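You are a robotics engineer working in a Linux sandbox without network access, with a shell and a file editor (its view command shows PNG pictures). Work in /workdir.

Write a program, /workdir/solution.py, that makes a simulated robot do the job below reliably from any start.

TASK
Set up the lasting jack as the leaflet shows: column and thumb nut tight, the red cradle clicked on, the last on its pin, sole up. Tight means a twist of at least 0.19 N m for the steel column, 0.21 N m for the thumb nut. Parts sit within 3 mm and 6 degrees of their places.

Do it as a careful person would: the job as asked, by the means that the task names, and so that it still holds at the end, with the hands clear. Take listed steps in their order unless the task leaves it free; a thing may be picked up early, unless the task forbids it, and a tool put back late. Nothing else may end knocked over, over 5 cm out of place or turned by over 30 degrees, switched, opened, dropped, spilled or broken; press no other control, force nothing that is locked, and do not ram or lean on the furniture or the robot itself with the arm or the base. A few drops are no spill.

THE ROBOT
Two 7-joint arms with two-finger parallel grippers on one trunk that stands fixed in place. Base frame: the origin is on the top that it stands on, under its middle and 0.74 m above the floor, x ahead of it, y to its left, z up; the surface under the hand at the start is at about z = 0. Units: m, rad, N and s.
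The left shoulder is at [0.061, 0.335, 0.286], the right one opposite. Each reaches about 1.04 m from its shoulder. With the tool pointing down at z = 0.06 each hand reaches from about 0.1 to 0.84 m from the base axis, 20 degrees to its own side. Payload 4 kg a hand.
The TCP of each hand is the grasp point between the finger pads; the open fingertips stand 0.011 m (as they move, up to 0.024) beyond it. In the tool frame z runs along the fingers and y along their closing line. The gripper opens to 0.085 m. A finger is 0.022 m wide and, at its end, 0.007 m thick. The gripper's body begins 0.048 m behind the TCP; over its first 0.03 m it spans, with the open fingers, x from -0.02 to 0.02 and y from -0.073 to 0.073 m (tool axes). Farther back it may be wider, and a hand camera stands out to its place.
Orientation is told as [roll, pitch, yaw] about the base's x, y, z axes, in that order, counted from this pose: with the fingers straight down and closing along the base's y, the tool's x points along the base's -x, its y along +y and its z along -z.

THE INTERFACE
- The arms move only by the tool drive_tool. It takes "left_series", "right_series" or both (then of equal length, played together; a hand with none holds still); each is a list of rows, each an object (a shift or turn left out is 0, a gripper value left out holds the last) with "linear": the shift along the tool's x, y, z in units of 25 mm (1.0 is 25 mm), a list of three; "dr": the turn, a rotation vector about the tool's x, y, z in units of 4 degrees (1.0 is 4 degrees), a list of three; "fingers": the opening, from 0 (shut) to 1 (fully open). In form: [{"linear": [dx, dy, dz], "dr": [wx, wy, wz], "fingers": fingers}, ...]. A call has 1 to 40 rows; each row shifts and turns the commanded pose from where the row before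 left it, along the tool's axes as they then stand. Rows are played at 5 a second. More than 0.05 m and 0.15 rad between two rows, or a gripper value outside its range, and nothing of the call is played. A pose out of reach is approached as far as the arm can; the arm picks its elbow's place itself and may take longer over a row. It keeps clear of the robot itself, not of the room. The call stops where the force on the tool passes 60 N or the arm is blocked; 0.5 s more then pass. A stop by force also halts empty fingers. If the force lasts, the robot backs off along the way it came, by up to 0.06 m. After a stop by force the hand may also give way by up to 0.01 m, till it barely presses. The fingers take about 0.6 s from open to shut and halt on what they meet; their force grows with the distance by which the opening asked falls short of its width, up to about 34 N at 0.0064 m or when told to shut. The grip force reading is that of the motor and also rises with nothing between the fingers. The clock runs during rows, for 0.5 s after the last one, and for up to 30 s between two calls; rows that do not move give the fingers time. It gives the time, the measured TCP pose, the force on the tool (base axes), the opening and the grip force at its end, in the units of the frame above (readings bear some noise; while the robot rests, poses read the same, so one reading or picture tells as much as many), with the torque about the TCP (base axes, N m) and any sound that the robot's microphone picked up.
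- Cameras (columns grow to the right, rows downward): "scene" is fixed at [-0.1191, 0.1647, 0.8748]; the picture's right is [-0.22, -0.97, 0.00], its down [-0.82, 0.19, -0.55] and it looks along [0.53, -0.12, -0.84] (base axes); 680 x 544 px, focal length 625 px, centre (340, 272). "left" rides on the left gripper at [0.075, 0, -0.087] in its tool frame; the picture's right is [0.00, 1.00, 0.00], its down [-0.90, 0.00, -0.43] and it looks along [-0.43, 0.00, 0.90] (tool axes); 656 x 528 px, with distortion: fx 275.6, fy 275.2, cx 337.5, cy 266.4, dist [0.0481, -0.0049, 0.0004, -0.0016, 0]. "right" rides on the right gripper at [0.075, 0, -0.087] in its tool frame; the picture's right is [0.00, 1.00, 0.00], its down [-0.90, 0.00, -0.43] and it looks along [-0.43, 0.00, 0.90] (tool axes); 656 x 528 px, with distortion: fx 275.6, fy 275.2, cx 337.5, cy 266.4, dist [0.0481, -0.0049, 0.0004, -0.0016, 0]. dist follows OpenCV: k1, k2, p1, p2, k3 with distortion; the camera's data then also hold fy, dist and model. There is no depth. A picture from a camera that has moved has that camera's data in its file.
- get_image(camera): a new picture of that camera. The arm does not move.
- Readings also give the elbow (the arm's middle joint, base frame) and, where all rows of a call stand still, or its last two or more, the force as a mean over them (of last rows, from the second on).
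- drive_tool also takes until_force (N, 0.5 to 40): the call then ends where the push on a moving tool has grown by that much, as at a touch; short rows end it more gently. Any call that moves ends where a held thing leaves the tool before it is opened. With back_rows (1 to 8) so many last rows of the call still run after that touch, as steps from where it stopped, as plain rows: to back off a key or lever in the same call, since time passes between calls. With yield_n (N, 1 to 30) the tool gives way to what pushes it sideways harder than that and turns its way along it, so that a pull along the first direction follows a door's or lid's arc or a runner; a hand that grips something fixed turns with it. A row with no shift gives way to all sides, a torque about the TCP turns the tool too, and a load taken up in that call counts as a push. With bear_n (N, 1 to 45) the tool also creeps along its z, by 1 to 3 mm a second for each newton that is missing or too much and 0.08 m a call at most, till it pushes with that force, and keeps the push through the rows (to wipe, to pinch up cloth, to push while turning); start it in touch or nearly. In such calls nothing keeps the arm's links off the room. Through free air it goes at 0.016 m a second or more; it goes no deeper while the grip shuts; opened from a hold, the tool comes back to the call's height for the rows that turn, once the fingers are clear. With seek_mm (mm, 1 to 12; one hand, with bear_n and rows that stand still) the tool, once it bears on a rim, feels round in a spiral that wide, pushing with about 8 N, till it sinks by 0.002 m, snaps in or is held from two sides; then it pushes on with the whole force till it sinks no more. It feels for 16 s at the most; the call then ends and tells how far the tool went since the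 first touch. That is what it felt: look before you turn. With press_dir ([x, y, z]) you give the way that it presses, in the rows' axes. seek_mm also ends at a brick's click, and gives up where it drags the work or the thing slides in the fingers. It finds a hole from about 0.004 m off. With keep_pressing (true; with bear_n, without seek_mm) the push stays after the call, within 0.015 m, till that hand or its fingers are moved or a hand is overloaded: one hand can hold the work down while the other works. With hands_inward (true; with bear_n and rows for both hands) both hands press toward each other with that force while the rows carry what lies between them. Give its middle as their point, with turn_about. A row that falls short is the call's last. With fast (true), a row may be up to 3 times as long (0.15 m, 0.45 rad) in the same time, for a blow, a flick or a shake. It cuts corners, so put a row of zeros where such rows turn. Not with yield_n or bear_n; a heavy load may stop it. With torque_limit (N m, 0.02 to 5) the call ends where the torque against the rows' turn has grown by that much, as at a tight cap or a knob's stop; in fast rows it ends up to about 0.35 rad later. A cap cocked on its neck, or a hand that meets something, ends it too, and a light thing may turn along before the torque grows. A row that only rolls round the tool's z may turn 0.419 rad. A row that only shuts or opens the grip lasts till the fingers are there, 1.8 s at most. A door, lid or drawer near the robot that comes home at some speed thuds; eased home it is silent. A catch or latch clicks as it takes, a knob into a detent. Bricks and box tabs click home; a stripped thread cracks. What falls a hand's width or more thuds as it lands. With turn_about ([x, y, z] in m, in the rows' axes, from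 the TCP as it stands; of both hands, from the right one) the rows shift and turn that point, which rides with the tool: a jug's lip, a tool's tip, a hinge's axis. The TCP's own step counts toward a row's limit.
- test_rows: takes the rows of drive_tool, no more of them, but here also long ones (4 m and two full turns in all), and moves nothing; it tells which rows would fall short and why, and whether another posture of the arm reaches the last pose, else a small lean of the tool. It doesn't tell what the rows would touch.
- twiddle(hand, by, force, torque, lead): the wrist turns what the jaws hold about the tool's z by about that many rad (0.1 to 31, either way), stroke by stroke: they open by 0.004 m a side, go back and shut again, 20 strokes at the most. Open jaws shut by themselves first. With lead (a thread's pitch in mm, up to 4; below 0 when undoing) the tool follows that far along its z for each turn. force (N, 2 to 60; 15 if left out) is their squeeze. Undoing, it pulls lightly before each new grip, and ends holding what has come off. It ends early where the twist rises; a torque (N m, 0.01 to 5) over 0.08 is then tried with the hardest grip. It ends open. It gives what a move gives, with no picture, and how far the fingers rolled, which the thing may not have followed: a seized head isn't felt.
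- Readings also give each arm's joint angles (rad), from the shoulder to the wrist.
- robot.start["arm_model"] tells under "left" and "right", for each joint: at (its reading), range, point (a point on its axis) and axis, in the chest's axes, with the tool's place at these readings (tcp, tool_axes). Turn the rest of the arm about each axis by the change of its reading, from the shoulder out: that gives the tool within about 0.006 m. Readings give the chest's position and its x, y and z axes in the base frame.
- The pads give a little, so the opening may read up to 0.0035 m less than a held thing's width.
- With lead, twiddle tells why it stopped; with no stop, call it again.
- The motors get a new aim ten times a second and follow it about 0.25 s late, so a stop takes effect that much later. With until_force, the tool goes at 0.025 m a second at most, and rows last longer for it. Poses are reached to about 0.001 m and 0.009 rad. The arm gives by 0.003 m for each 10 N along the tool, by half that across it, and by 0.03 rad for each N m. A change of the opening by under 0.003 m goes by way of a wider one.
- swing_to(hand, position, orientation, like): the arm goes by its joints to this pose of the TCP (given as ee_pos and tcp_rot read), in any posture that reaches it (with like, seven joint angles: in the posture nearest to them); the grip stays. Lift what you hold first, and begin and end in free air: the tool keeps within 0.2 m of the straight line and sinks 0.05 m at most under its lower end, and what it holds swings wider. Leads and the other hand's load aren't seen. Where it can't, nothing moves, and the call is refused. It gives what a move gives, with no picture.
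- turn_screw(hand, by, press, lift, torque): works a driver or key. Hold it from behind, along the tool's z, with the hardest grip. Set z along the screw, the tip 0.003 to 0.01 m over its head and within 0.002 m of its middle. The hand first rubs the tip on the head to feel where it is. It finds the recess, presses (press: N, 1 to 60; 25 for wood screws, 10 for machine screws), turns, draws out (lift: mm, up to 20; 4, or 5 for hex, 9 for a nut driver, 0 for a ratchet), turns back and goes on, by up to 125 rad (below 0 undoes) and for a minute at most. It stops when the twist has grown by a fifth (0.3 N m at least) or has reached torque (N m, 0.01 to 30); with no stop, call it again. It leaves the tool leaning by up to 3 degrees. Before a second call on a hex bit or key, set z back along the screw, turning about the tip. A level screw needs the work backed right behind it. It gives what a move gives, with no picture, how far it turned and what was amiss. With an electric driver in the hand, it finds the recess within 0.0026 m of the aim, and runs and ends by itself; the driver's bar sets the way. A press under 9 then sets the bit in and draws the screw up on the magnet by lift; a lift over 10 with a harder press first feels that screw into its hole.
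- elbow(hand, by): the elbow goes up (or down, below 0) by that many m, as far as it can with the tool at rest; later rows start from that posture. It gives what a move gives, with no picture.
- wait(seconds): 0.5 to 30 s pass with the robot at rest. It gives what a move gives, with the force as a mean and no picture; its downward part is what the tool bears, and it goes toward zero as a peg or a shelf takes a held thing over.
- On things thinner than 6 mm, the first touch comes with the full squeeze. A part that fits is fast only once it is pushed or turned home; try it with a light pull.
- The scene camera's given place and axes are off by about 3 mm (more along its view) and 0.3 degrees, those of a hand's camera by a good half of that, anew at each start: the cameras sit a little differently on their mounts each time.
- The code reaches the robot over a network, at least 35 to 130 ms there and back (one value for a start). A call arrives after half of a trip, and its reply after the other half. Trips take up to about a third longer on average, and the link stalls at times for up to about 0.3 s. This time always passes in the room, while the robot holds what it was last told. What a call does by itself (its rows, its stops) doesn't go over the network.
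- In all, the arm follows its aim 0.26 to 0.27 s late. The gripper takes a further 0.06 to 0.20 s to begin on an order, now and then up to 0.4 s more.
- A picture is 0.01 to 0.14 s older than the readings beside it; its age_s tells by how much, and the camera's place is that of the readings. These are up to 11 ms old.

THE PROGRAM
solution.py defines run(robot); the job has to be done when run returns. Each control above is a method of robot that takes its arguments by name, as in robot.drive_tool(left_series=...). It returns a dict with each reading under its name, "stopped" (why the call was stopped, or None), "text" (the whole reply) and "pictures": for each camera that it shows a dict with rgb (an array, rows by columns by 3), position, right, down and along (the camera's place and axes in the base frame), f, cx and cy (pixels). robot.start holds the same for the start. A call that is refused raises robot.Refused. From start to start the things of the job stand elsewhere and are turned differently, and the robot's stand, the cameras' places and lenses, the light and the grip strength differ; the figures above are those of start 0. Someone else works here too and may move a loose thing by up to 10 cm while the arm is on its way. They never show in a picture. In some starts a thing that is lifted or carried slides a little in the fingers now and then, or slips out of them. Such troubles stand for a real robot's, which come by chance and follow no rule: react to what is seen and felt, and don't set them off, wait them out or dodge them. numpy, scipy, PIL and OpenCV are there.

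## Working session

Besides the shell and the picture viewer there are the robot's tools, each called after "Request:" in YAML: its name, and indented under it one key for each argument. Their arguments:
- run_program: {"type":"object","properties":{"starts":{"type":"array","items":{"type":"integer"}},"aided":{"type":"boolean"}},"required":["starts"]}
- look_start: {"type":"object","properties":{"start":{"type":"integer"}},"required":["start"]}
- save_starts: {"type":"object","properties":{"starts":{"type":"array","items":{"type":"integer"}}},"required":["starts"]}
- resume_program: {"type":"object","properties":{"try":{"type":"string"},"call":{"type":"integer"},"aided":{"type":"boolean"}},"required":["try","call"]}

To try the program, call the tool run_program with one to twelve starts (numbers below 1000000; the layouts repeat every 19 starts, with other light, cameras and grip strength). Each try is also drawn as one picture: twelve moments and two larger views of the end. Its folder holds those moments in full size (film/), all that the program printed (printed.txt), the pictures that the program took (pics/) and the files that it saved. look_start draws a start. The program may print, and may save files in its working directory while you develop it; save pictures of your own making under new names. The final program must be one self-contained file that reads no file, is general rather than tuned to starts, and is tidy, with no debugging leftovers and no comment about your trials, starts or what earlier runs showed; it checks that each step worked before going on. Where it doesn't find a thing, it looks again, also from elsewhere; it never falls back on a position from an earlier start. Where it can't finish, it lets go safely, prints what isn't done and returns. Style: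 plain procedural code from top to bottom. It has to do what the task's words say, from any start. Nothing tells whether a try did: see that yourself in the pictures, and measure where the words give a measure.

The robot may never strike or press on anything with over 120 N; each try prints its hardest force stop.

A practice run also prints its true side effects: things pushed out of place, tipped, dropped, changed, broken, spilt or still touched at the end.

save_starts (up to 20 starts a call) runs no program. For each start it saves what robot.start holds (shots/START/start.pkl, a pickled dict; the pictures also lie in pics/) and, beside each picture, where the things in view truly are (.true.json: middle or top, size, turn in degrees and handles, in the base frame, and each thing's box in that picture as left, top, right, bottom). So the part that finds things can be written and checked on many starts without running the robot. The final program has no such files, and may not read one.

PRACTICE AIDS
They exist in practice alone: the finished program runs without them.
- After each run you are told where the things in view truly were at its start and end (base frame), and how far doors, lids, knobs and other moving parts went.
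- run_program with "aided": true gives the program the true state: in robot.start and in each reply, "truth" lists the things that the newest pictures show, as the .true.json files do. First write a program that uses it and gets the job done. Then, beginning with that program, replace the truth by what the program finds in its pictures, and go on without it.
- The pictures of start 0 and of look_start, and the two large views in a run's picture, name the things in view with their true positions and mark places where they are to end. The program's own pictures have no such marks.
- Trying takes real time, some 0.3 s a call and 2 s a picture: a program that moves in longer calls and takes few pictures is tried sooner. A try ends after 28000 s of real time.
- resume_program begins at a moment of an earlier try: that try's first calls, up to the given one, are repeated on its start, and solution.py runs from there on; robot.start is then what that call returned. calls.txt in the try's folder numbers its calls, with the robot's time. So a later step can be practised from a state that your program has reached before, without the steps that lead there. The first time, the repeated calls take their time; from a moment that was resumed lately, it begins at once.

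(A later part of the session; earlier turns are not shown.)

```bash
cd /workdir; ls; ls dev runs; cat dev/lib0.py dev/kin.py dev/man0.py
```

```text
dev
pics
runs
shots
solution.py
start0
dev:
e1.py
e2.py
e3.py
e4.py
e5.py
e6.py
e7.py
e8.py
fit0.py
g1.py
g2.py
g3.py
g4.py
g5.py
g6.py
geo.py
kin.py
lib0.py
man0.py
mont.py

runs:
002_start0
003_start0
004_start3
005_start3
006_start3
007_start0
008_start3
009_start3
010_start3
import numpy as np, cv2, pickle
from scipy.spatial.transform import Rotation as Rot
R0 = np.diag([-1.0, 1.0, -1.0])
S = {}
def rpy2R(r): return Rot.from_euler('xyz', r).as_matrix() @ R0
def R2rpy(R): return Rot.from_matrix(R @ R0).as_euler('xyz')
def Rz(a): return Rot.from_rotvec([0,0,a]).as_matrix()
def down(yaw): return Rz(yaw) @ R0
def upd(r):
    S['r'] = {**S.get('r', {}), **r}
    return r
def pose(h): return np.array(S['r'][h+'_ee_pos']), rpy2R(S['r'][h+'_tcp_rot'])
def rows_to(p0,R_0,p1,R1,step=0.04,astep=0.13,fingers=None):
    rv = Rot.from_matrix(R_0.T@R1).as_rotvec()
    n = int(max(1,np.ceil(np.linalg.norm(p1-p0)/step),np.ceil(np.linalg.norm(rv)/astep)))
    rows=[]
    for i in range(n):
        Ri = R_0@Rot.from_rotvec(rv*i/n).as_matrix()
        row={'linear':list(Ri.T@(p1-p0)/n/0.025),'dr':list(rv/n/np.radians(4))}
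        if fingers is not None: row['fingers']=fingers
        rows.append(row)
    return rows
def drive(h,rows,**kw):
    return upd(S['robot'].drive_tool(**{h+'_series':rows},**kw))
def move(h,p,R=None,step=0.04,fingers=None,**kw):
    p0,R_0=pose(h)
    if R is None: R=R_0
    rows=rows_to(p0,R_0,np.array(p,float),R,step,fingers=fingers)
    for i in range(0,len(rows),40):
        r=drive(h,rows[i:i+40],**kw)
        if r['stopped']: break
    return r
def swing(h,p,R,like=None):
    kw={} if like is None else {'like':list(like)}
    return upd(S['robot'].swing_to(hand=h,position=[float(x) for x in p],orientation=[float(x) for x in R2rpy(R)],**kw))
CAMP=np.array([0.075,0,-0.087]); CAMR=np.array([[0,1,0],[-0.9026,0,-0.4305],[-0.4305,0,0.9026]]).T
def cam_pose(c,target,down_hint):
    a=np.array(target,float)-c; a/=np.linalg.norm(a)
    d=np.array(down_hint,float); d-=a*(d@a); d/=np.linalg.norm(d)
    r=np.cross(d,a)
    R=np.c_[r,d,a]@CAMR.T
    return np.array(c)-R@CAMP,R
def shot(h,name=None):
    r=upd(S['robot'].get_image(camera=h))
    p=r['pictures'][h]
    if name:
        pickle.dump({**p,'truth':r.get('truth'),'pose':pose(h) if h!='scene' else None},open(name+'.pkl','wb'))
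    return p
def rep(h,tag=''):
    r=S['r']
    print(tag,'t',r['clock'],'p',r[h+'_ee_pos'],'rot',r[h+'_tcp_rot'],'F',r[h+'_contact_force'],'T',r[h+'_ft_torque'],'w',r[h+'_grip_width'],'gf',r[h+'_grip_force'],'stop',r['stopped'])
def skew(a): return np.array([[0,-a[2],a[1]],[a[2],0,-a[0]],[-a[1],a[0],0]])
def ortho(R):
    u,_,vt=np.linalg.svd(R); return u@vt
def arm_setup(start):
    C=np.array(start['chest position']); 
    for h in ('left','right'):
        m=start['arm_model'][h]
        ax=np.array(m['axis']); ax/=np.linalg.norm(ax,axis=1)[:,None]
        S[h]={'q0':np.array(m['at']),'lim':np.array(m['range']),'pt':np.array(m['point'])+C,'ax':ax,'K':[skew(a) for a in ax],'tcp':np.array(m['tcp'])+C,'R':ortho(np.array(m['tool_axes']).T)}
        p,R,P,A=fk(h,np.zeros(7))
        S[h].update(sg=np.sign(A.sum(1)),sh=P[1],l1=P[3,2]-P[1,2],l2=P[5,2]-P[3,2],l3=p[2]-P[5,2],Rz=R)
def fk(h,q):
    m=S[h]; R=np.eye(3); t=np.zeros(3); P=np.zeros((7,3)); A=np.zeros((7,3))
    for i in range(7):
        P[i]=R@m['pt'][i]+t; A[i]=R@m['ax'][i]
        d=q[i]-m['q0'][i]; K=m['K'][i]
        R=R@(np.eye(3)+np.sin(d)*K+(1-np.cos(d))*K@K); t=P[i]-R@m['pt'][i]
    return R@m['tcp']+t,R@m['R'],P,A
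def track(h,q,p,R,it=3):
    for _ in range(it):
        p0,R_0,P,A=fk(h,q)
        e=np.r_[p-p0,Rot.from_matrix(R@R_0.T).as_rotvec()]
        J=np.r_[np.cross(A,p0-P).T,A.T]
        q=q+J.T@np.linalg.solve(J@J.T+1e-5*np.eye(6),e)
    return q
def zyz(R,s):
    return [np.arctan2(s*R[1,2],s*R[0,2]),s*np.arccos(np.clip(R[2,2],-1,1)),np.arctan2(s*R[2,1],-s*R[2,0])]
def iks(h,p,R,phis=(0.05,0.35,-0.35,0.7,-0.7)):
    m=S[h]; W=p-R[:,2]*m['l3']; v=W-m['sh']; d=np.linalg.norm(v); l1,l2=m['l1'],m['l2']
    if d>l1+l2-0.002 or d<0.245: return []
    u=v/d; a=(l1*l1-l2*l2+d*d)/(2*d); r=np.sqrt(l1*l1-a*a)
    e1=np.array([0,0,1.])-u*u[2]; e1/=np.linalg.norm(e1); e2=np.cross(u,e1); out=[]
    for ph in phis:
        E=a*u+r*(e1*np.cos(ph)+e2*np.sin(ph)); z=E/l1; f=(v-E)/l2; y=np.cross(z,f); y/=np.linalg.norm(y)
        R3=np.c_[np.cross(y,z),y,z]; R4=np.c_[np.cross(y,f),y,f]; a4=np.arccos(z@f)
        for s1 in (1,-1):
            for s2 in (1,-1):
                q=np.r_[zyz(R3,s1),a4,zyz(R4.T@R@m['Rz'].T,s2)]*m['sg']
                q=track(h,q,p,R,4)
                if np.all(q>m['lim'][:,0]+0.05) and np.all(q<m['lim'][:,1]-0.05): out.append((ph,q))
    return out
def qnow(h): return np.array(S['r'][h+'_joint angles'])
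def go(h,p,R,hop=0.9):
    p=np.array(p,float); c=iks(h,p,R)
    if not c: print('no ik',p); return False
    q0=qnow(h)
    ph,q=min(c,key=lambda c:abs(c[0])*1.0+np.abs(c[1]-q0)@[.3,.3,.3,.3,.3,.3,.05]+abs(c[1][2])*0.5+abs(c[1][4])*0.5)
    n=int(np.ceil(max(np.abs(q-q0)[:6].max()/hop,abs(q-q0)[6]/3,0.01)))
    for i in range(1,n+1):
        qi=q0+(q-q0)*i/n; pi,Ri,_,_=fk(h,qi)
        if i==n: pi,Ri=p,R
        try: swing(h,pi,Ri,like=[float(x) for x in qi])
        except S['robot'].Refused as e:
            print('refused',e,qi); return False
    print('go',h,S['r']['clock'],q.round(2),np.abs(qnow(h)-q).max().round(3),((pose(h)[0]-p)*1000).round(1))
    return True
def extra(r):
    return {k:v for k,v in r.items() if not k.startswith(('left_','right_','chest')) and k not in ('text','truth','pictures','clock','stopped') and 'allow' not in k}
def rep(h,tag=''):
    r=S['r']; l=S['last']
    print(tag,'t',r['clock'],'p',r[h+'_ee_pos'],'rot',r[h+'_tcp_rot'],'F',r[h+'_contact_force'],'T',r[h+'_ft_torque'],'w',r[h+'_grip_width'],'gf',r[h+'_grip_force'],'stop',(l['stopped'] or '')[:75],{k:v for k,v in extra(l).items() if not k.startswith('stopped')})
def upd(r):
    S['r'] = {**S.get('r', {}), **r}; S['last']=r
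    return r
def fine(h,p,R,tol=0.0003):
    p=np.array(p,float)
    for i in range(5):
        p0,R_0=pose(h)
        if i and np.linalg.norm((p-p0)*[1,1,0.5])<tol and Rot.from_matrix(R_0.T@R).magnitude()<0.005: break
        drive(h,rows_to(p0,R_0,p,R,0.02)+[{}]*3)
    print('  fine',i,((pose(h)[0]-p)*1000).round(1),(Rot.from_matrix(pose(h)[1]@R.T).as_rotvec()*1000).round(0))
def grip(h,w): drive(h,[{'fingers':w/0.085}]+[{}]*2)
def truth(name):
    r=S['robot'].get_image(camera='scene')
    for t in r['truth']['things'] if isinstance(r['truth'],dict) else r['truth']:
        if name in t['name']: print('  TRUTH',{k:v for k,v in t.items() if k not in ('box','size')}); return t
    print('  TRUTH none')
def pick(h,xy,z,yaw,w,lift):
    p,_=pose(h)
    if p[2]<0.2: move(h,[p[0],p[1],0.2])
    go(h,[*xy,0.2],down(yaw)); grip(h,w)
    fine(h,[*xy,z+0.03],down(yaw)); fine(h,[*xy,z],down(yaw)); off=pose(h)[0]-[*xy,z]
    grip(h,0); rep(h,'grip')
    move(h,[*xy,lift],down(yaw),step=0.02); rep(h,'lift')
    return off
```

```bash
cd /workdir; cat dev/geo.py dev/fit0.py dev/g5.py dev/g6.py dev/mont.py
```

```text
import numpy as np, cv2, pickle
from scipy.spatial.transform import Rotation as Rot
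def load(f): return pickle.load(open(f,'rb'))
def camR(p):
    R=np.c_[p['right'],p['down'],p['along']]; u,s,vt=np.linalg.svd(R); return u@vt
def proj(p,X):
    X=np.asarray(X,float); c=(X-p['position'])@camR(p)
    x=c[...,0]/c[...,2]; y=c[...,1]/c[...,2]
    k1,k2,p1,p2,k3=p.get('dist',np.zeros(5)); r2=x*x+y*y; f=1+k1*r2+k2*r2**2+k3*r2**3
    xd=x*f+2*p1*x*y+p2*(r2+2*x*x); yd=y*f+p1*(r2+2*y*y)+2*p2*x*y
    return np.stack([p['f']*xd+p['cx'],p.get('fy',p['f'])*yd+p['cy']],-1)
def rays(p,uv):
    K=np.array([[p['f'],0,p['cx']],[0,p.get('fy',p['f']),p['cy']],[0,0,1]])
    n=cv2.undistortPoints(np.asarray(uv,float).reshape(-1,1,2),K,np.array(p.get('dist',np.zeros(5)),float)).reshape(-1,2)
    return np.c_[n,np.ones(len(n))]@camR(p).T
def back(p,uv,z):
    d=rays(p,uv); return p['position']+d*((z-p['position'][2])/d[:,2])[:,None]
def tri(obs):
    A=np.zeros((3,3)); b=np.zeros(3)
    for p,uv in obs:
        d=rays(p,[uv])[0]; d/=np.linalg.norm(d); M=np.eye(3)-np.outer(d,d); A+=M; b+=M@p['position']
    X=np.linalg.solve(A,b); return X,[np.round(proj(p,X)-uv,1) for p,uv in obs]
def plane_view(p,o,ex,ey,w,h,res,grid=0.01):
    """orthographic resampling on a plane; ex right, ey up"""
    u=np.arange(w[0],w[1],res); v=np.arange(h[1],h[0],-res)
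    X=np.array(o)+u[None,:,None]*np.array(ex)+v[:,None,None]*np.array(ey)
    uv=proj(p,X).astype(np.float32)
    im=cv2.remap(p['rgb'],uv[...,0],uv[...,1],cv2.INTER_CUBIC).copy()
    if grid:
        for g in np.arange(np.ceil(w[0]/grid),w[1]/grid):
            x=int(round((g*grid-w[0])/res))
            for gy in np.arange(np.ceil(h[0]/grid),h[1]/grid):
                y=int(round((h[1]-gy*grid)/res)); cv2.drawMarker(im,(x,y),(255,0,255),cv2.MARKER_CROSS,5,1)
            cv2.putText(im,'%d'%round(g*grid*1000),(x-8,10),0,0.35,(255,255,0),1)
        for gy in np.arange(np.ceil(h[0]/grid),h[1]/grid):
            y=int(round((h[1]-gy*grid)/res)); cv2.putText(im,'%d'%round(gy*grid*1000),(0,y+4),0,0.35,(255,255,0),1)
    return im
def save(im,f='/tmp/a.png'): cv2.imwrite(f,im[...,::-1])
from geo import *
from scipy.optimize import least_squares
from scipy.ndimage import map_coordinates
def T4(p=(0,0,0),rv=(0,0,0)):
    T=np.eye(4); T[:3,:3]=Rot.from_rotvec(rv).as_matrix(); T[:3,3]=p; return T
def ap(T,X): return X@T[:3,:3].T+T[:3,3]
def lathe(profile,at=(0,0),n=32):
    a=np.arange(n)*2*np.pi/n
    return np.array([np.c_[at[0]+r*np.cos(a),at[1]+r*np.sin(a),np.full(n,z)] for r,z in profile])
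def box(x0,x1,y0,y1,z0,z1):
    return np.array([[(x0,y0,z),(x1,y0,z),(x1,y1,z),(x0,y1,z)] for z in (z0,z1)])
def rrect(a,b,r,z):
    t=np.concatenate([np.linspace(0,np.pi/2,6)+k*np.pi/2 for k in range(4)])
    s=np.repeat([(1,1),(-1,1),(-1,-1),(1,-1)],6,0)
    return np.c_[s[:,0]*(a-r)+r*np.cos(t),s[:,1]*(b-r)+r*np.sin(t),np.full(24,z)]
def verts(lofts): return np.vstack([np.vstack([L.reshape(-1,3),L[0].mean(0),L[-1].mean(0)]) for L in lofts])/1000
def mesh(lofts,spacing=2.0,smooth=False):
    F=[];o=0
    for L in lofts:
        m,n=L.shape[:2]; i=np.arange(n); j=(i+1)%n
        for k in range(m-1):
            a=o+k*n; F+=[np.c_[a+i,a+j,a+n+j],np.c_[a+i,a+n+j,a+n+i]]
        F+=[np.c_[o+j,o+i,np.full(n,o+m*n)],np.c_[o+(m-1)*n+i,o+(m-1)*n+j,np.full(n,o+m*n+1)]]
        o+=m*n+2
    V=verts(lofts); F=np.vstack(F)
    N=np.cross(V[F[:,1]]-V[F[:,0]],V[F[:,2]]-V[F[:,0]]); N/=np.linalg.norm(N,axis=1)[:,None]+1e-20
    own={(f[k],f[(k+1)%3]):i for i,f in enumerate(F) for k in range(3)}
    E=[]
    for (a,b),f in own.items():
        if a<b:
            g=own[b,a]; c=N[f]@N[g]
            if c>0.99999: continue
            n=max(1,int(round(np.linalg.norm(V[a]-V[b])*1000/spacing)))
            E+=[(a,b,f,g,(k+0.5)/n,c<0.88 and not smooth) for k in range(n)]
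    E=np.array(E,float)
    return dict(V=V,F=F,N=N,a=E[:,0].astype(int),b=E[:,1].astype(int),f=E[:,2].astype(int),g=E[:,3].astype(int),t=E[:,4:5],crease=E[:,5]>0)
def pts(M,V,i): return V[M['a'][i]]*(1-M['t'][i])+V[M['b'][i]]*M['t'][i]
def hidden(X,eye,tris,eps=0.0007):
    e1=tris[:,1]-tris[:,0]; e2=tris[:,2]-tris[:,0]; s=eye-tris[:,0]
    D=X-eye; L=np.linalg.norm(D,axis=1); D=D/L[:,None]
    n=np.cross(e2,e1); det=D@n.T; det[np.abs(det)<1e-15]=1e-15
    q=np.cross(s,e1); u=D@np.cross(e2,s).T/det; v=D@q.T/det; t=(e2*q).sum(1)/det
    return ((u>=0)&(v>=0)&(u+v<=1)&(t>0)&(t<L[:,None]-eps)).any(1)
def visible(M,V,eye):
    F=M['F']; N=np.cross(V[F[:,1]]-V[F[:,0]],V[F[:,2]]-V[F[:,0]])
    front=(N*(eye-V[F[:,0]])).sum(1)>0
    f,g=front[M['f']],front[M['g']]
    i=np.flatnonzero((f!=g)|(f&g&M['crease']))
    i=i[~hidden(pts(M,V,i),eye,V[F[front]])]
    return i,(f!=g)[i]
def fingermask(p):
    m=np.zeros(p['rgb'].shape[:2],np.uint8)
    if 'dist' in p:
        cv2.fillPoly(m,[np.array([(0,400),(150,370),(208,303),(245,303),(247,350),(205,440),(470,440),(425,350),(428,303),(465,303),(520,370),(656,400),(656,528),(0,528)])],1)
    return m
def feat(p,kind=None):
    im=cv2.GaussianBlur(p['rgb'].astype(np.float32),(0,0),0.7)
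    if kind is None:
        return im/(im.mean(2,keepdims=True)*0+100)
    r,g,b=[im[...,k] for k in range(3)]
    return ({'blue':b-r,'green':g-0.55*r-0.55*b,'red':r-1.5*g,'brass':0.5*(r+g)-1.7*b}[kind]/100)[...,None]
def find_edges(f,uv,nrm,rad):
    s=np.arange(-rad-1,rad+1.01,0.5)
    P=(uv[:,None]+nrm[:,None]*s[None,:,None]).astype(np.float32)
    prof=np.stack([map_coordinates(f[...,c],[P[...,1],P[...,0]],order=3 if 0 else 1,mode='nearest') for c in range(f.shape[2])],-1)
    g=np.linalg.norm(prof[:,2:]-prof[:,:-2],axis=2); s=s[1:-1]
    pk=(g[:,1:-1]>=g[:,:-2])&(g[:,1:-1]>=g[:,2:])
    k=np.argmax(g[:,1:-1]*pk*np.exp(-0.5*(s[1:-1]/(0.7*rad))**2),1)+1; r=np.arange(len(g))
    a,b,c=g[r,k-1],g[r,k],g[r,k+1]
    off=s[k]+0.5*np.clip(0.5*(a-c)/np.minimum(a-2*b+c,-1e-9),-0.5,0.5)
    return off,b*pk[r,k-1]
def corrected(p,d):
    R=camR(p); R2=R@Rot.from_rotvec(d[3:]).as_matrix()
    return {**p,'position':p['position']+R@d[:3],'right':R2[:,0],'down':R2[:,1],'along':R2[:,2]}
def fit(build,x0,sig,pics,camf,kind=None,rads=(8,5,3,2,2),spacing=2.0,smooth=False,sil_only=False,show=None,zoom=3,use=None):
    """build(x)->(lofts,T); camf(x,p)->picture"""
    x=np.array(x0,float); x0=x.copy(); sig=np.array(sig,float)
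    fs=[feat(p,kind) for p in pics]; ms=[fingermask(p) if p.get('mask') is None else p['mask'] for p in pics]
    for rad in rads:
        lofts,T=build(x); M=mesh(lofts,spacing,smooth); obs=[]
        for k,(p0,f,m) in enumerate(zip(pics,fs,ms)):
            p=camf(x,p0); V=ap(T,M['V']) if T.ndim==2 else ap(T[k],M['V']); i,sil=visible(M,V,p['position'])
            if sil_only: i=i[sil]
            if use is not None: i=i[use(pts(M,M['V'],i))]
            X=pts(M,V,i); c=(X-p['position'])@camR(p); uv=proj(p,X); t=proj(p,X+(V[M['b'][i]]-V[M['a'][i]])*1e-3)-uv; t/=np.linalg.norm(t,axis=1)[:,None]+1e-12
            ok=(c[:,2]>0.4*np.linalg.norm(c,axis=1))&(uv[:,0]>4)&(uv[:,1]>4)&(uv[:,0]<m.shape[1]-5)&(uv[:,1]<m.shape[0]-5)
            ok[ok]=m[uv[ok,1].astype(int),uv[ok,0].astype(int)]==0
            i,uv,t=i[ok],uv[ok],t[ok]; n=np.c_[t[:,1],-t[:,0]]
            if len(i)==0: obs.append((i,uv,n,np.zeros(0))); continue
            off,st=find_edges(f,uv,n,rad)
            obs.append((i,uv+n*off[:,None],n,np.clip((st-0.02)/0.06,0,1)))
        def res(x):
            lofts,T=build(x); V0=verts(lofts); out=[]
            for k,(p0,(i,uv,n,w)) in enumerate(zip(pics,obs)):
                V=ap(T,V0) if T.ndim==2 else ap(T[k],V0)
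                r=((proj(camf(x,p0),pts(M,V,i))-uv)*n).sum(1); c=rad/4
                out.append(w*np.sign(r)*c*np.sqrt(np.log1p((r/c)**2)))
            return np.concatenate(out+[(x-x0)/sig*0.5])
        o=least_squares(res,x,x_scale=sig,max_nfev=12); x=o.x
    r=o.fun[:-len(x)]; print('rms',np.sqrt((r**2).mean()).round(3),'n',len(r))
    if show:
        from mont import mont
        lofts,T=build(x); ims=[]
        for k,(p0,(i,uv,n,w)) in enumerate(zip(pics,obs)):
            if not len(i): continue
            V=ap(T,verts(lofts)) if T.ndim==2 else ap(T[k],verts(lofts)); u=proj(camf(x,p0),pts(M,V,i))
            lo=np.maximum(u.min(0)-10,0).astype(int); hi=(u.max(0)+10).astype(int)
            z=min(zoom,620/(hi-lo).max())
            im=cv2.resize(p0['rgb'][lo[1]:hi[1],lo[0]:hi[0]],None,fx=z,fy=z,interpolation=cv2.INTER_CUBIC)
            for q in ((u-lo+0.5)*z-0.5): cv2.circle(im,tuple(int(round(v)) for v in q),1,(255,0,255),-1)
            ims.append(im)
        mont(ims,min(len(ims),max(1,1900//max(i.shape[1] for i in ims))),show)
    return x
from fit0 import *
import glob,os
from scipy.interpolate import PchipInterpolator
np.set_printoptions(precision=1,suppress=True,linewidth=200)
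a=np.arctan2(0.4305,0.9026)
CAMR=np.array([[0,1,0],[-np.cos(a),0,-np.sin(a)],[-np.sin(a),0,np.cos(a)]]).T
def L0(f):
    p=load(f); pp,R=p['pose']; p['position']=pp+camR(p)@CAMR.T@[0.075,0,-0.087]; return p
def plate(x):
    px,py,yaw=x[-3:]
    lo=[np.array([rrect(124.8,49.9,12,0),rrect(124.8,49.9,12,15.8)])]
    lo+=[lathe([(4.7,16.85),(4.7,16.9)],(i*110,j*38),12) for i in (1,-1) for j in (1,-1)]
    lo+=[box(13,103,15.6,23,16,20.3),box(13,103,-23,-15.6,16,20.3),lathe([(6,16),(6,27),(5,28)],(-75,0),16),lathe([(4,16),(4,44),(3,45)],(88,0),16)]
    return lo,T4((px/1000,py/1000,0),(0,0,np.radians(yaw)))
if __name__=='__main__':
  x=fit(plate,[0]*6+[450,60,180],[2]*3+[3]*3+[5,5,2],[L0(f) for f in glob.glob('/workdir/runs/007_start0/cal*.pkl')],lambda x,p: corrected(p,x[:6]/1000),spacing=4,rads=(8,4,2,2))
  print(x.round(2).tolist())
  pics=[corrected(L0(f),x[:6]/1000) for f in sorted(glob.glob('/workdir/runs/007_start0/last*.pkl'))]
  pickle.dump(pics,open('/tmp/lastpics.pkl','wb'))
  # visual hull
  T=T4((0.545,0.282,0),(0,0,np.radians(-5)))
  g=np.stack(np.meshgrid(np.arange(-82,82.1,1),np.arange(-40,40.1,1),np.arange(0,72,1),indexing='ij'),-1)/1000
  X=ap(T,g.reshape(-1,3)); inside=np.ones(len(X),bool)
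  for p in pics:
    im=p['rgb'].astype(float); m=(im[...,1]>0.95*im[...,0])&(im[...,1]>1.25*im[...,2])
    n,lab,st,_=cv2.connectedComponentsWithStats(m.astype(np.uint8)); c=proj(p,[[0.545,0.282,0.02]])[0].astype(int); m=lab==lab[c[1],c[0]]
    from scipy.ndimage import binary_fill_holes,binary_closing
    m=binary_fill_holes(binary_closing(m,iterations=6))|(fingermask(p)>0)
    uv=np.round(proj(p,X)).astype(int); inside&=m[np.clip(uv[:,1],0,527),np.clip(uv[:,0],0,655)]
  V=inside.reshape(g.shape[:3]); np.save('/tmp/hull.npy',V)
  ims=[np.flipud(V.any(1).T),np.flipud(V.any(2).T)]+[np.flipud(V[i+82].T) for i in range(-72,76,12)]
  top=np.vstack(ims[:2]); rest=np.vstack([np.hstack(ims[2:7]),np.hstack(ims[7:12])])
  H=max(top.shape[0],rest.shape[0]); W=np.hstack([np.pad(top,((0,H-top.shape[0]),(0,0))),np.pad(rest,((0,H-rest.shape[0]),(0,0)))])
  cv2.imwrite('/tmp/a.png',cv2.resize(W.astype(np.uint8)*255,None,fx=3,fy=3,interpolation=cv2.INTER_NEAREST))
  for i in list(range(-78,80,6)):
    s=V[i+82]
    if s.any():
        zs=np.flatnonzero(s.any(0)); print(i,zs.min(),zs.max(),[(int(np.flatnonzero(s[:,z])[0]-40),int(np.flatnonzero(s[:,z])[-1]-40)) for z in (2,8,15,25,35,45,55,64) if s[:,z].any()])
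from fit0 import *
np.set_printoptions(precision=1,suppress=True,linewidth=200)
pics=pickle.load(open('/tmp/lastpics.pkl','rb'))
# x, yc, z0, z1, w0, w1, w2, w3
tab=np.array([(-77,0,4,22,5,4,3,2),(-74,0,1,46,13,10,6,3),(-69,0,0,63,19,14,8,5),(-61,0,0,66,23,18,11,8),(-45,0,0,66,25,19,12,9),(-20,0,0,66,24.5,19,12,8),(-8,0,0,60,25.5,20,12,5),(6,0,0,49,27.5,22,13,5),(20,0,0,37,30,25,15,5),(36,0,0,31,31.5,27,17,6),(52,1,0,27,29.5,26,17,6),(64,1,0,23,24,21,14,5),(72,1,2,19,16,14,9,4),(77,1,8,14,5,5,3,2)],float)
def loft(tab):
    out=[]
    for x,yc,z0,z1,w0,w1,w2,w3 in tab:
        H=z1-z0; e=min(7,0.3*H)
        half=np.array([(w0*0.85,0),(w0*0.97,0.35*e),(w0,e),(w1,e+(H-e)*0.45),(w2,e+(H-e)*0.85),(w3,H)])
        ring=np.vstack([half,half[::-1]*[-1,1]])
        out.append(np.c_[np.full(12,x),ring+[yc,z0]])
    return np.array(out)
def build(x):
    t=tab.copy(); t[:,1:]=x[5:].reshape(-1,7); t[0,0]=x[3]; t[-1,0]=x[4]
    return [loft(t)],T4((x[0]/1000,x[1]/1000,0),(0,0,np.radians(x[2])))
if __name__=='__main__':
    x0=np.r_[545,282,-5,-77,77,tab[:,1:].ravel()]; sig=np.r_[0.05,0.05,0.05,1,1,np.tile([0.5,0.3,1,1,1,1,0.7],len(tab))]
    x=fit(build,x0,sig,pics,lambda x,p:p,kind='green',rads=(5,3,2),spacing=4,smooth=True,show='/tmp/a.png',zoom=1.6)
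    t=tab.copy(); t[:,1:]=x[5:].reshape(-1,7); t[0,0]=x[3]; t[-1,0]=x[4]; print(x[:5]); print(t); np.save('/tmp/lasttab.npy',t)
    T=build(x)[1]
    def hole(y): return [lathe([(y[3],y[2]-0.01),(y[3],y[2])],y[:2],24)],T
    print(fit(hole,[-46,0,66,5],[2,2,2,1],[pics[i] for i in (0,1,4,8)],lambda x,p:p,rads=(6,4,2,1.5),spacing=1,show='/tmp/b.png',zoom=8))
import sys,pickle,cv2,numpy as np
def mont(ims,cols,out,scale=1.0):
    H=max(i.shape[0] for i in ims); W=max(i.shape[1] for i in ims)
    rows=-(-len(ims)//cols)
    M=np.zeros((H*rows,W*cols,3),np.uint8)
    for k,i in enumerate(ims): M[k//cols*H:k//cols*H+i.shape[0],k%cols*W:k%cols*W+i.shape[1]]=i
    if scale!=1: M=cv2.resize(M,None,fx=scale,fy=scale,interpolation=cv2.INTER_CUBIC if scale>1 else cv2.INTER_AREA)
    cv2.imwrite(out,M[...,::-1])
if __name__=='__main__':
    d=sys.argv[1]; cols=int(sys.argv[2]); sc=float(sys.argv[3]); crop=eval(sys.argv[4])
    ims=[]
    for n in sys.argv[5:]:
        i=pickle.load(open(f'{d}/{n}.pkl','rb'))['rgb'] if not n.endswith('.png') else cv2.imread(f'{d}/{n}')[...,::-1]
        if crop: i=i[crop[1]:crop[3],crop[0]:crop[2]]
        i=np.ascontiguousarray(i); cv2.putText(i,n,(3,10),0,0.35,(255,255,0),1); ims.append(i)
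    mont(ims,cols,'/tmp/a.png',sc)
```

View /workdir/start0/pics/000_scene.png

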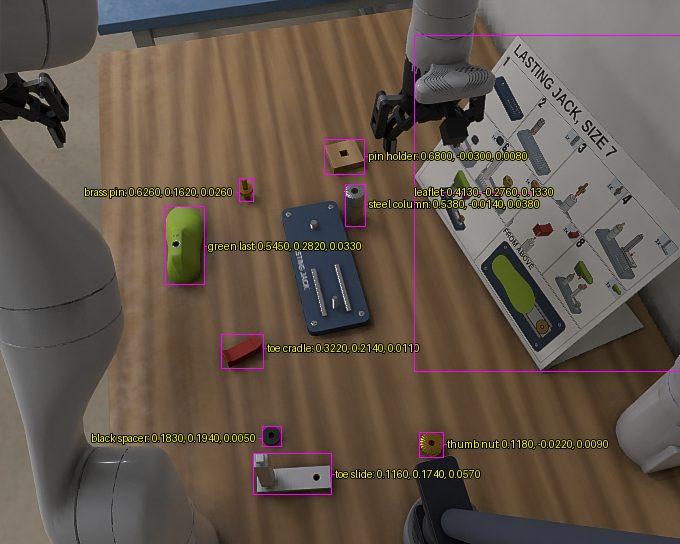

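```bash
cd /workdir; cat dev/e8.py; ls runs/008_start3 runs/009_start3 runs/010_start3; cat runs/009_start3/calls.txt | cut -c1-150 | tail -50; cat shots/3/pics/000_scene.true.json | head -c 2500
```

```text
def run(robot):
    S['robot']=robot; upd(robot.start); arm_setup(robot.start)
    h='right'; B=np.array([0.29,-0.088]); P=np.array([0.29,-0.0215])
    grip(h,0.04); move(h,[*P,0.2]); truth('slide')
    yaw=np.pi/2
    pick(h,(0.426,-0.335),0.0255,yaw,0.045,0.09); shot(h,'spheld')
    move(h,[*B,0.09],down(yaw),step=0.02); fine(h,[*B,0.045+0.0255+0.002],down(yaw)); shot(h,'spabove')
    drive(h,[{'linear':[0,0,0.08]}]*15,until_force=4); rep(h,'touch')
    grip(h,0.04); move(h,[*B,0.2]); truth('spacer')
    pick(h,(0.373,-0.062),0.027,yaw,0.05,0.09); shot(h,'nutheld')
    move(h,[*B,0.09],down(yaw),step=0.02); fine(h,[*B,0.045+0.027+0.002],down(yaw+0.8))
    drive(h,[{'linear':[0,0,0.08]}]*15,until_force=4); rep(h,'touch'); truth('nut')
    z=pose(h)[0][2]
    for i in range(22):
        p,R=pose(h)
        rows=[{'fingers':0},{}]+[{'dr':[0,0,0.32/np.radians(4)],'linear':[0,0,0.32/6.283*1.25/25]}]*5+[{}]
        drive(h,rows,torque_limit=0.15); rep(h,'turn%d'%i)
        if S['last']['stopped']: break
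        z-=0.00032
        p,R=pose(h); drive(h,[{'fingers':0.042/0.085},{}]+rows_to(p,R,np.array([*B,z]),down(yaw+0.8),astep=0.14)+[{}])
        if i%4==0: truth('nut')
    truth('nut')
    for i in range(8):
        drive(h,[{'dr':[0,0,0.6]},{},{},{}]); rep(h,'step')
    truth('nut')
    grip(h,0.045); move(h,[*B,0.2],down(yaw))
    a=np.radians(171)
    pick(h,(0.373,-0.144),0.026,a-np.pi/2,0.04,0.17); shot(h,'crheld')
    yaw=np.pi
    move(h,[*P,0.17],down(yaw),step=0.02); fine(h,[*P,0.129+0.026+0.003],down(yaw)); shot(h,'crabove')
    drive(h,[{'linear':[0,0,0.06]}]*12,until_force=4); rep(h,'touch'); truth('cradle')
    for f in (8,14,20,28):
        drive(h,[{}]*8,bear_n=f); rep(h,'bear%d'%f); 
    truth('cradle')
runs/008_start3:
calls.txt
colheld.pkl
film
film.png
pics
printed.txt
solution.py

runs/009_start3:
calls.txt
film
film.png
pics
pinheld.pkl
printed.txt
slideabove.pkl
slideheld.pkl
solution.py

runs/010_start3:
calls.txt
crabove.pkl
crheld.pkl
film
film.png
nutheld.pkl
pics
printed.txt
solution.py
spabove.pkl
spheld.pkl
55 208.4 s drive_tool
56 214.0 s swing_to
57 215.6 s drive_tool
58 217.9 s drive_tool
59 219.3 s drive_tool
60 220.7 s drive_tool
61 222.1 s drive_tool
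62 223.4 s drive_tool
63 225.0 s drive_tool
64 226.4 s drive_tool
65 227.9 s drive_tool
66 229.7 s drive_tool
67 229.8 s get_image
68 232.9 s drive_tool
69 234.5 s drive_tool
70 235.9 s drive_tool
71 237.3 s drive_tool
72 238.6 s drive_tool
73 240.0 s drive_tool
74 243.4 s drive_tool
75 246.0 s drive_tool
76 248.0 s drive_tool
77 249.0 s drive_tool
78 249.0 s get_image
79 252.2 s swing_to
80 256.3 s swing_to
81 257.8 s drive_tool
82 261.7 s drive_tool
83 263.1 s drive_tool
84 264.5 s drive_tool
85 265.8 s drive_tool
86 267.2 s drive_tool
87 268.3 s drive_tool
88 269.3 s drive_tool
89 270.8 s drive_tool
90 271.6 s drive_tool
91 272.4 s drive_tool
92 273.9 s drive_tool
93 275.1 s drive_tool
94 275.1 s get_image
95 277.9 s drive_tool
96 279.3 s drive_tool
97 280.7 s drive_tool
98 282.1 s drive_tool
99 283.4 s drive_tool
100 284.8 s drive_tool
101 284.9 s get_image
102 287.4 s drive_tool
103 289.9 s drive_tool
104 290.0 s get_image
{"time_s": 0.0, "things": [{"name": "brass pin", "centre": [0.376, 0.313, 0.026], "size": [0.025, 0.025, 0.052], "yaw": 63.0, "tilt": 0, "foot_top_z": [0.0, 0.052], "box": [153, 415, 178, 452]}, {"name": "toe slide", "centre": [0.22, -0.21, 0.057], "size": [0.1, 0.03, 0.113], "yaw": -23.0, "tilt": 0, "foot_top_z": [0.0, 0.113]}, {"name": "black spacer", "centre": [0.426, -0.335, 0.005], "size": [0.026, 0.026, 0.009], "yaw": -105.0, "tilt": 0, "foot_top_z": [0.0, 0.009], "box": [318, 161, 333, 173]}, {"name": "green last", "centre": [0.252, 0.272, 0.033], "size": [0.066, 0.154, 0.066], "yaw": 157.0, "tilt": 0, "foot_top_z": [0.0, 0.066], "box": [225, 396, 342, 499]}, {"name": "steel column", "centre": [0.378, 0.059, 0.038], "size": [0.033, 0.033, 0.075], "yaw": -141.0, "tilt": 0, "foot_top_z": [0.0, 0.075], "box": [244, 257, 272, 315]}, {"name": "thumb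 nut", "centre": [0.373, -0.062, 0.009], "size": [0.032, 0.032, 0.018], "yaw": 156.0, "tilt": 0, "foot_top_z": [0.0, 0.018], "box": [286, 243, 308, 263]}, {"name": "toe cradle", "centre": [0.373, -0.144, 0.011], "size": [0.022, 0.058, 0.022], "yaw": 171.0, "tilt": 0, "foot_top_z": [0.0, 0.022], "box": [300, 208, 331, 241]}, {"name": "pin holder", "centre": [0.38, 0.23, 0.008], "size": [0.06, 0.06, 0.016], "yaw": -85.0, "tilt": 0, "foot_top_z": [0.0, 0.016], "box": [165, 364, 233, 418]}, {"name": "leaflet", "centre": [0.586, 0.033, 0.133], "size": [0.42, 0.193, 0.265], "yaw": -89.0, "tilt": 0, "foot_top_z": [0.0, 0.265], "box": [0, 75, 254, 379]}]}
```

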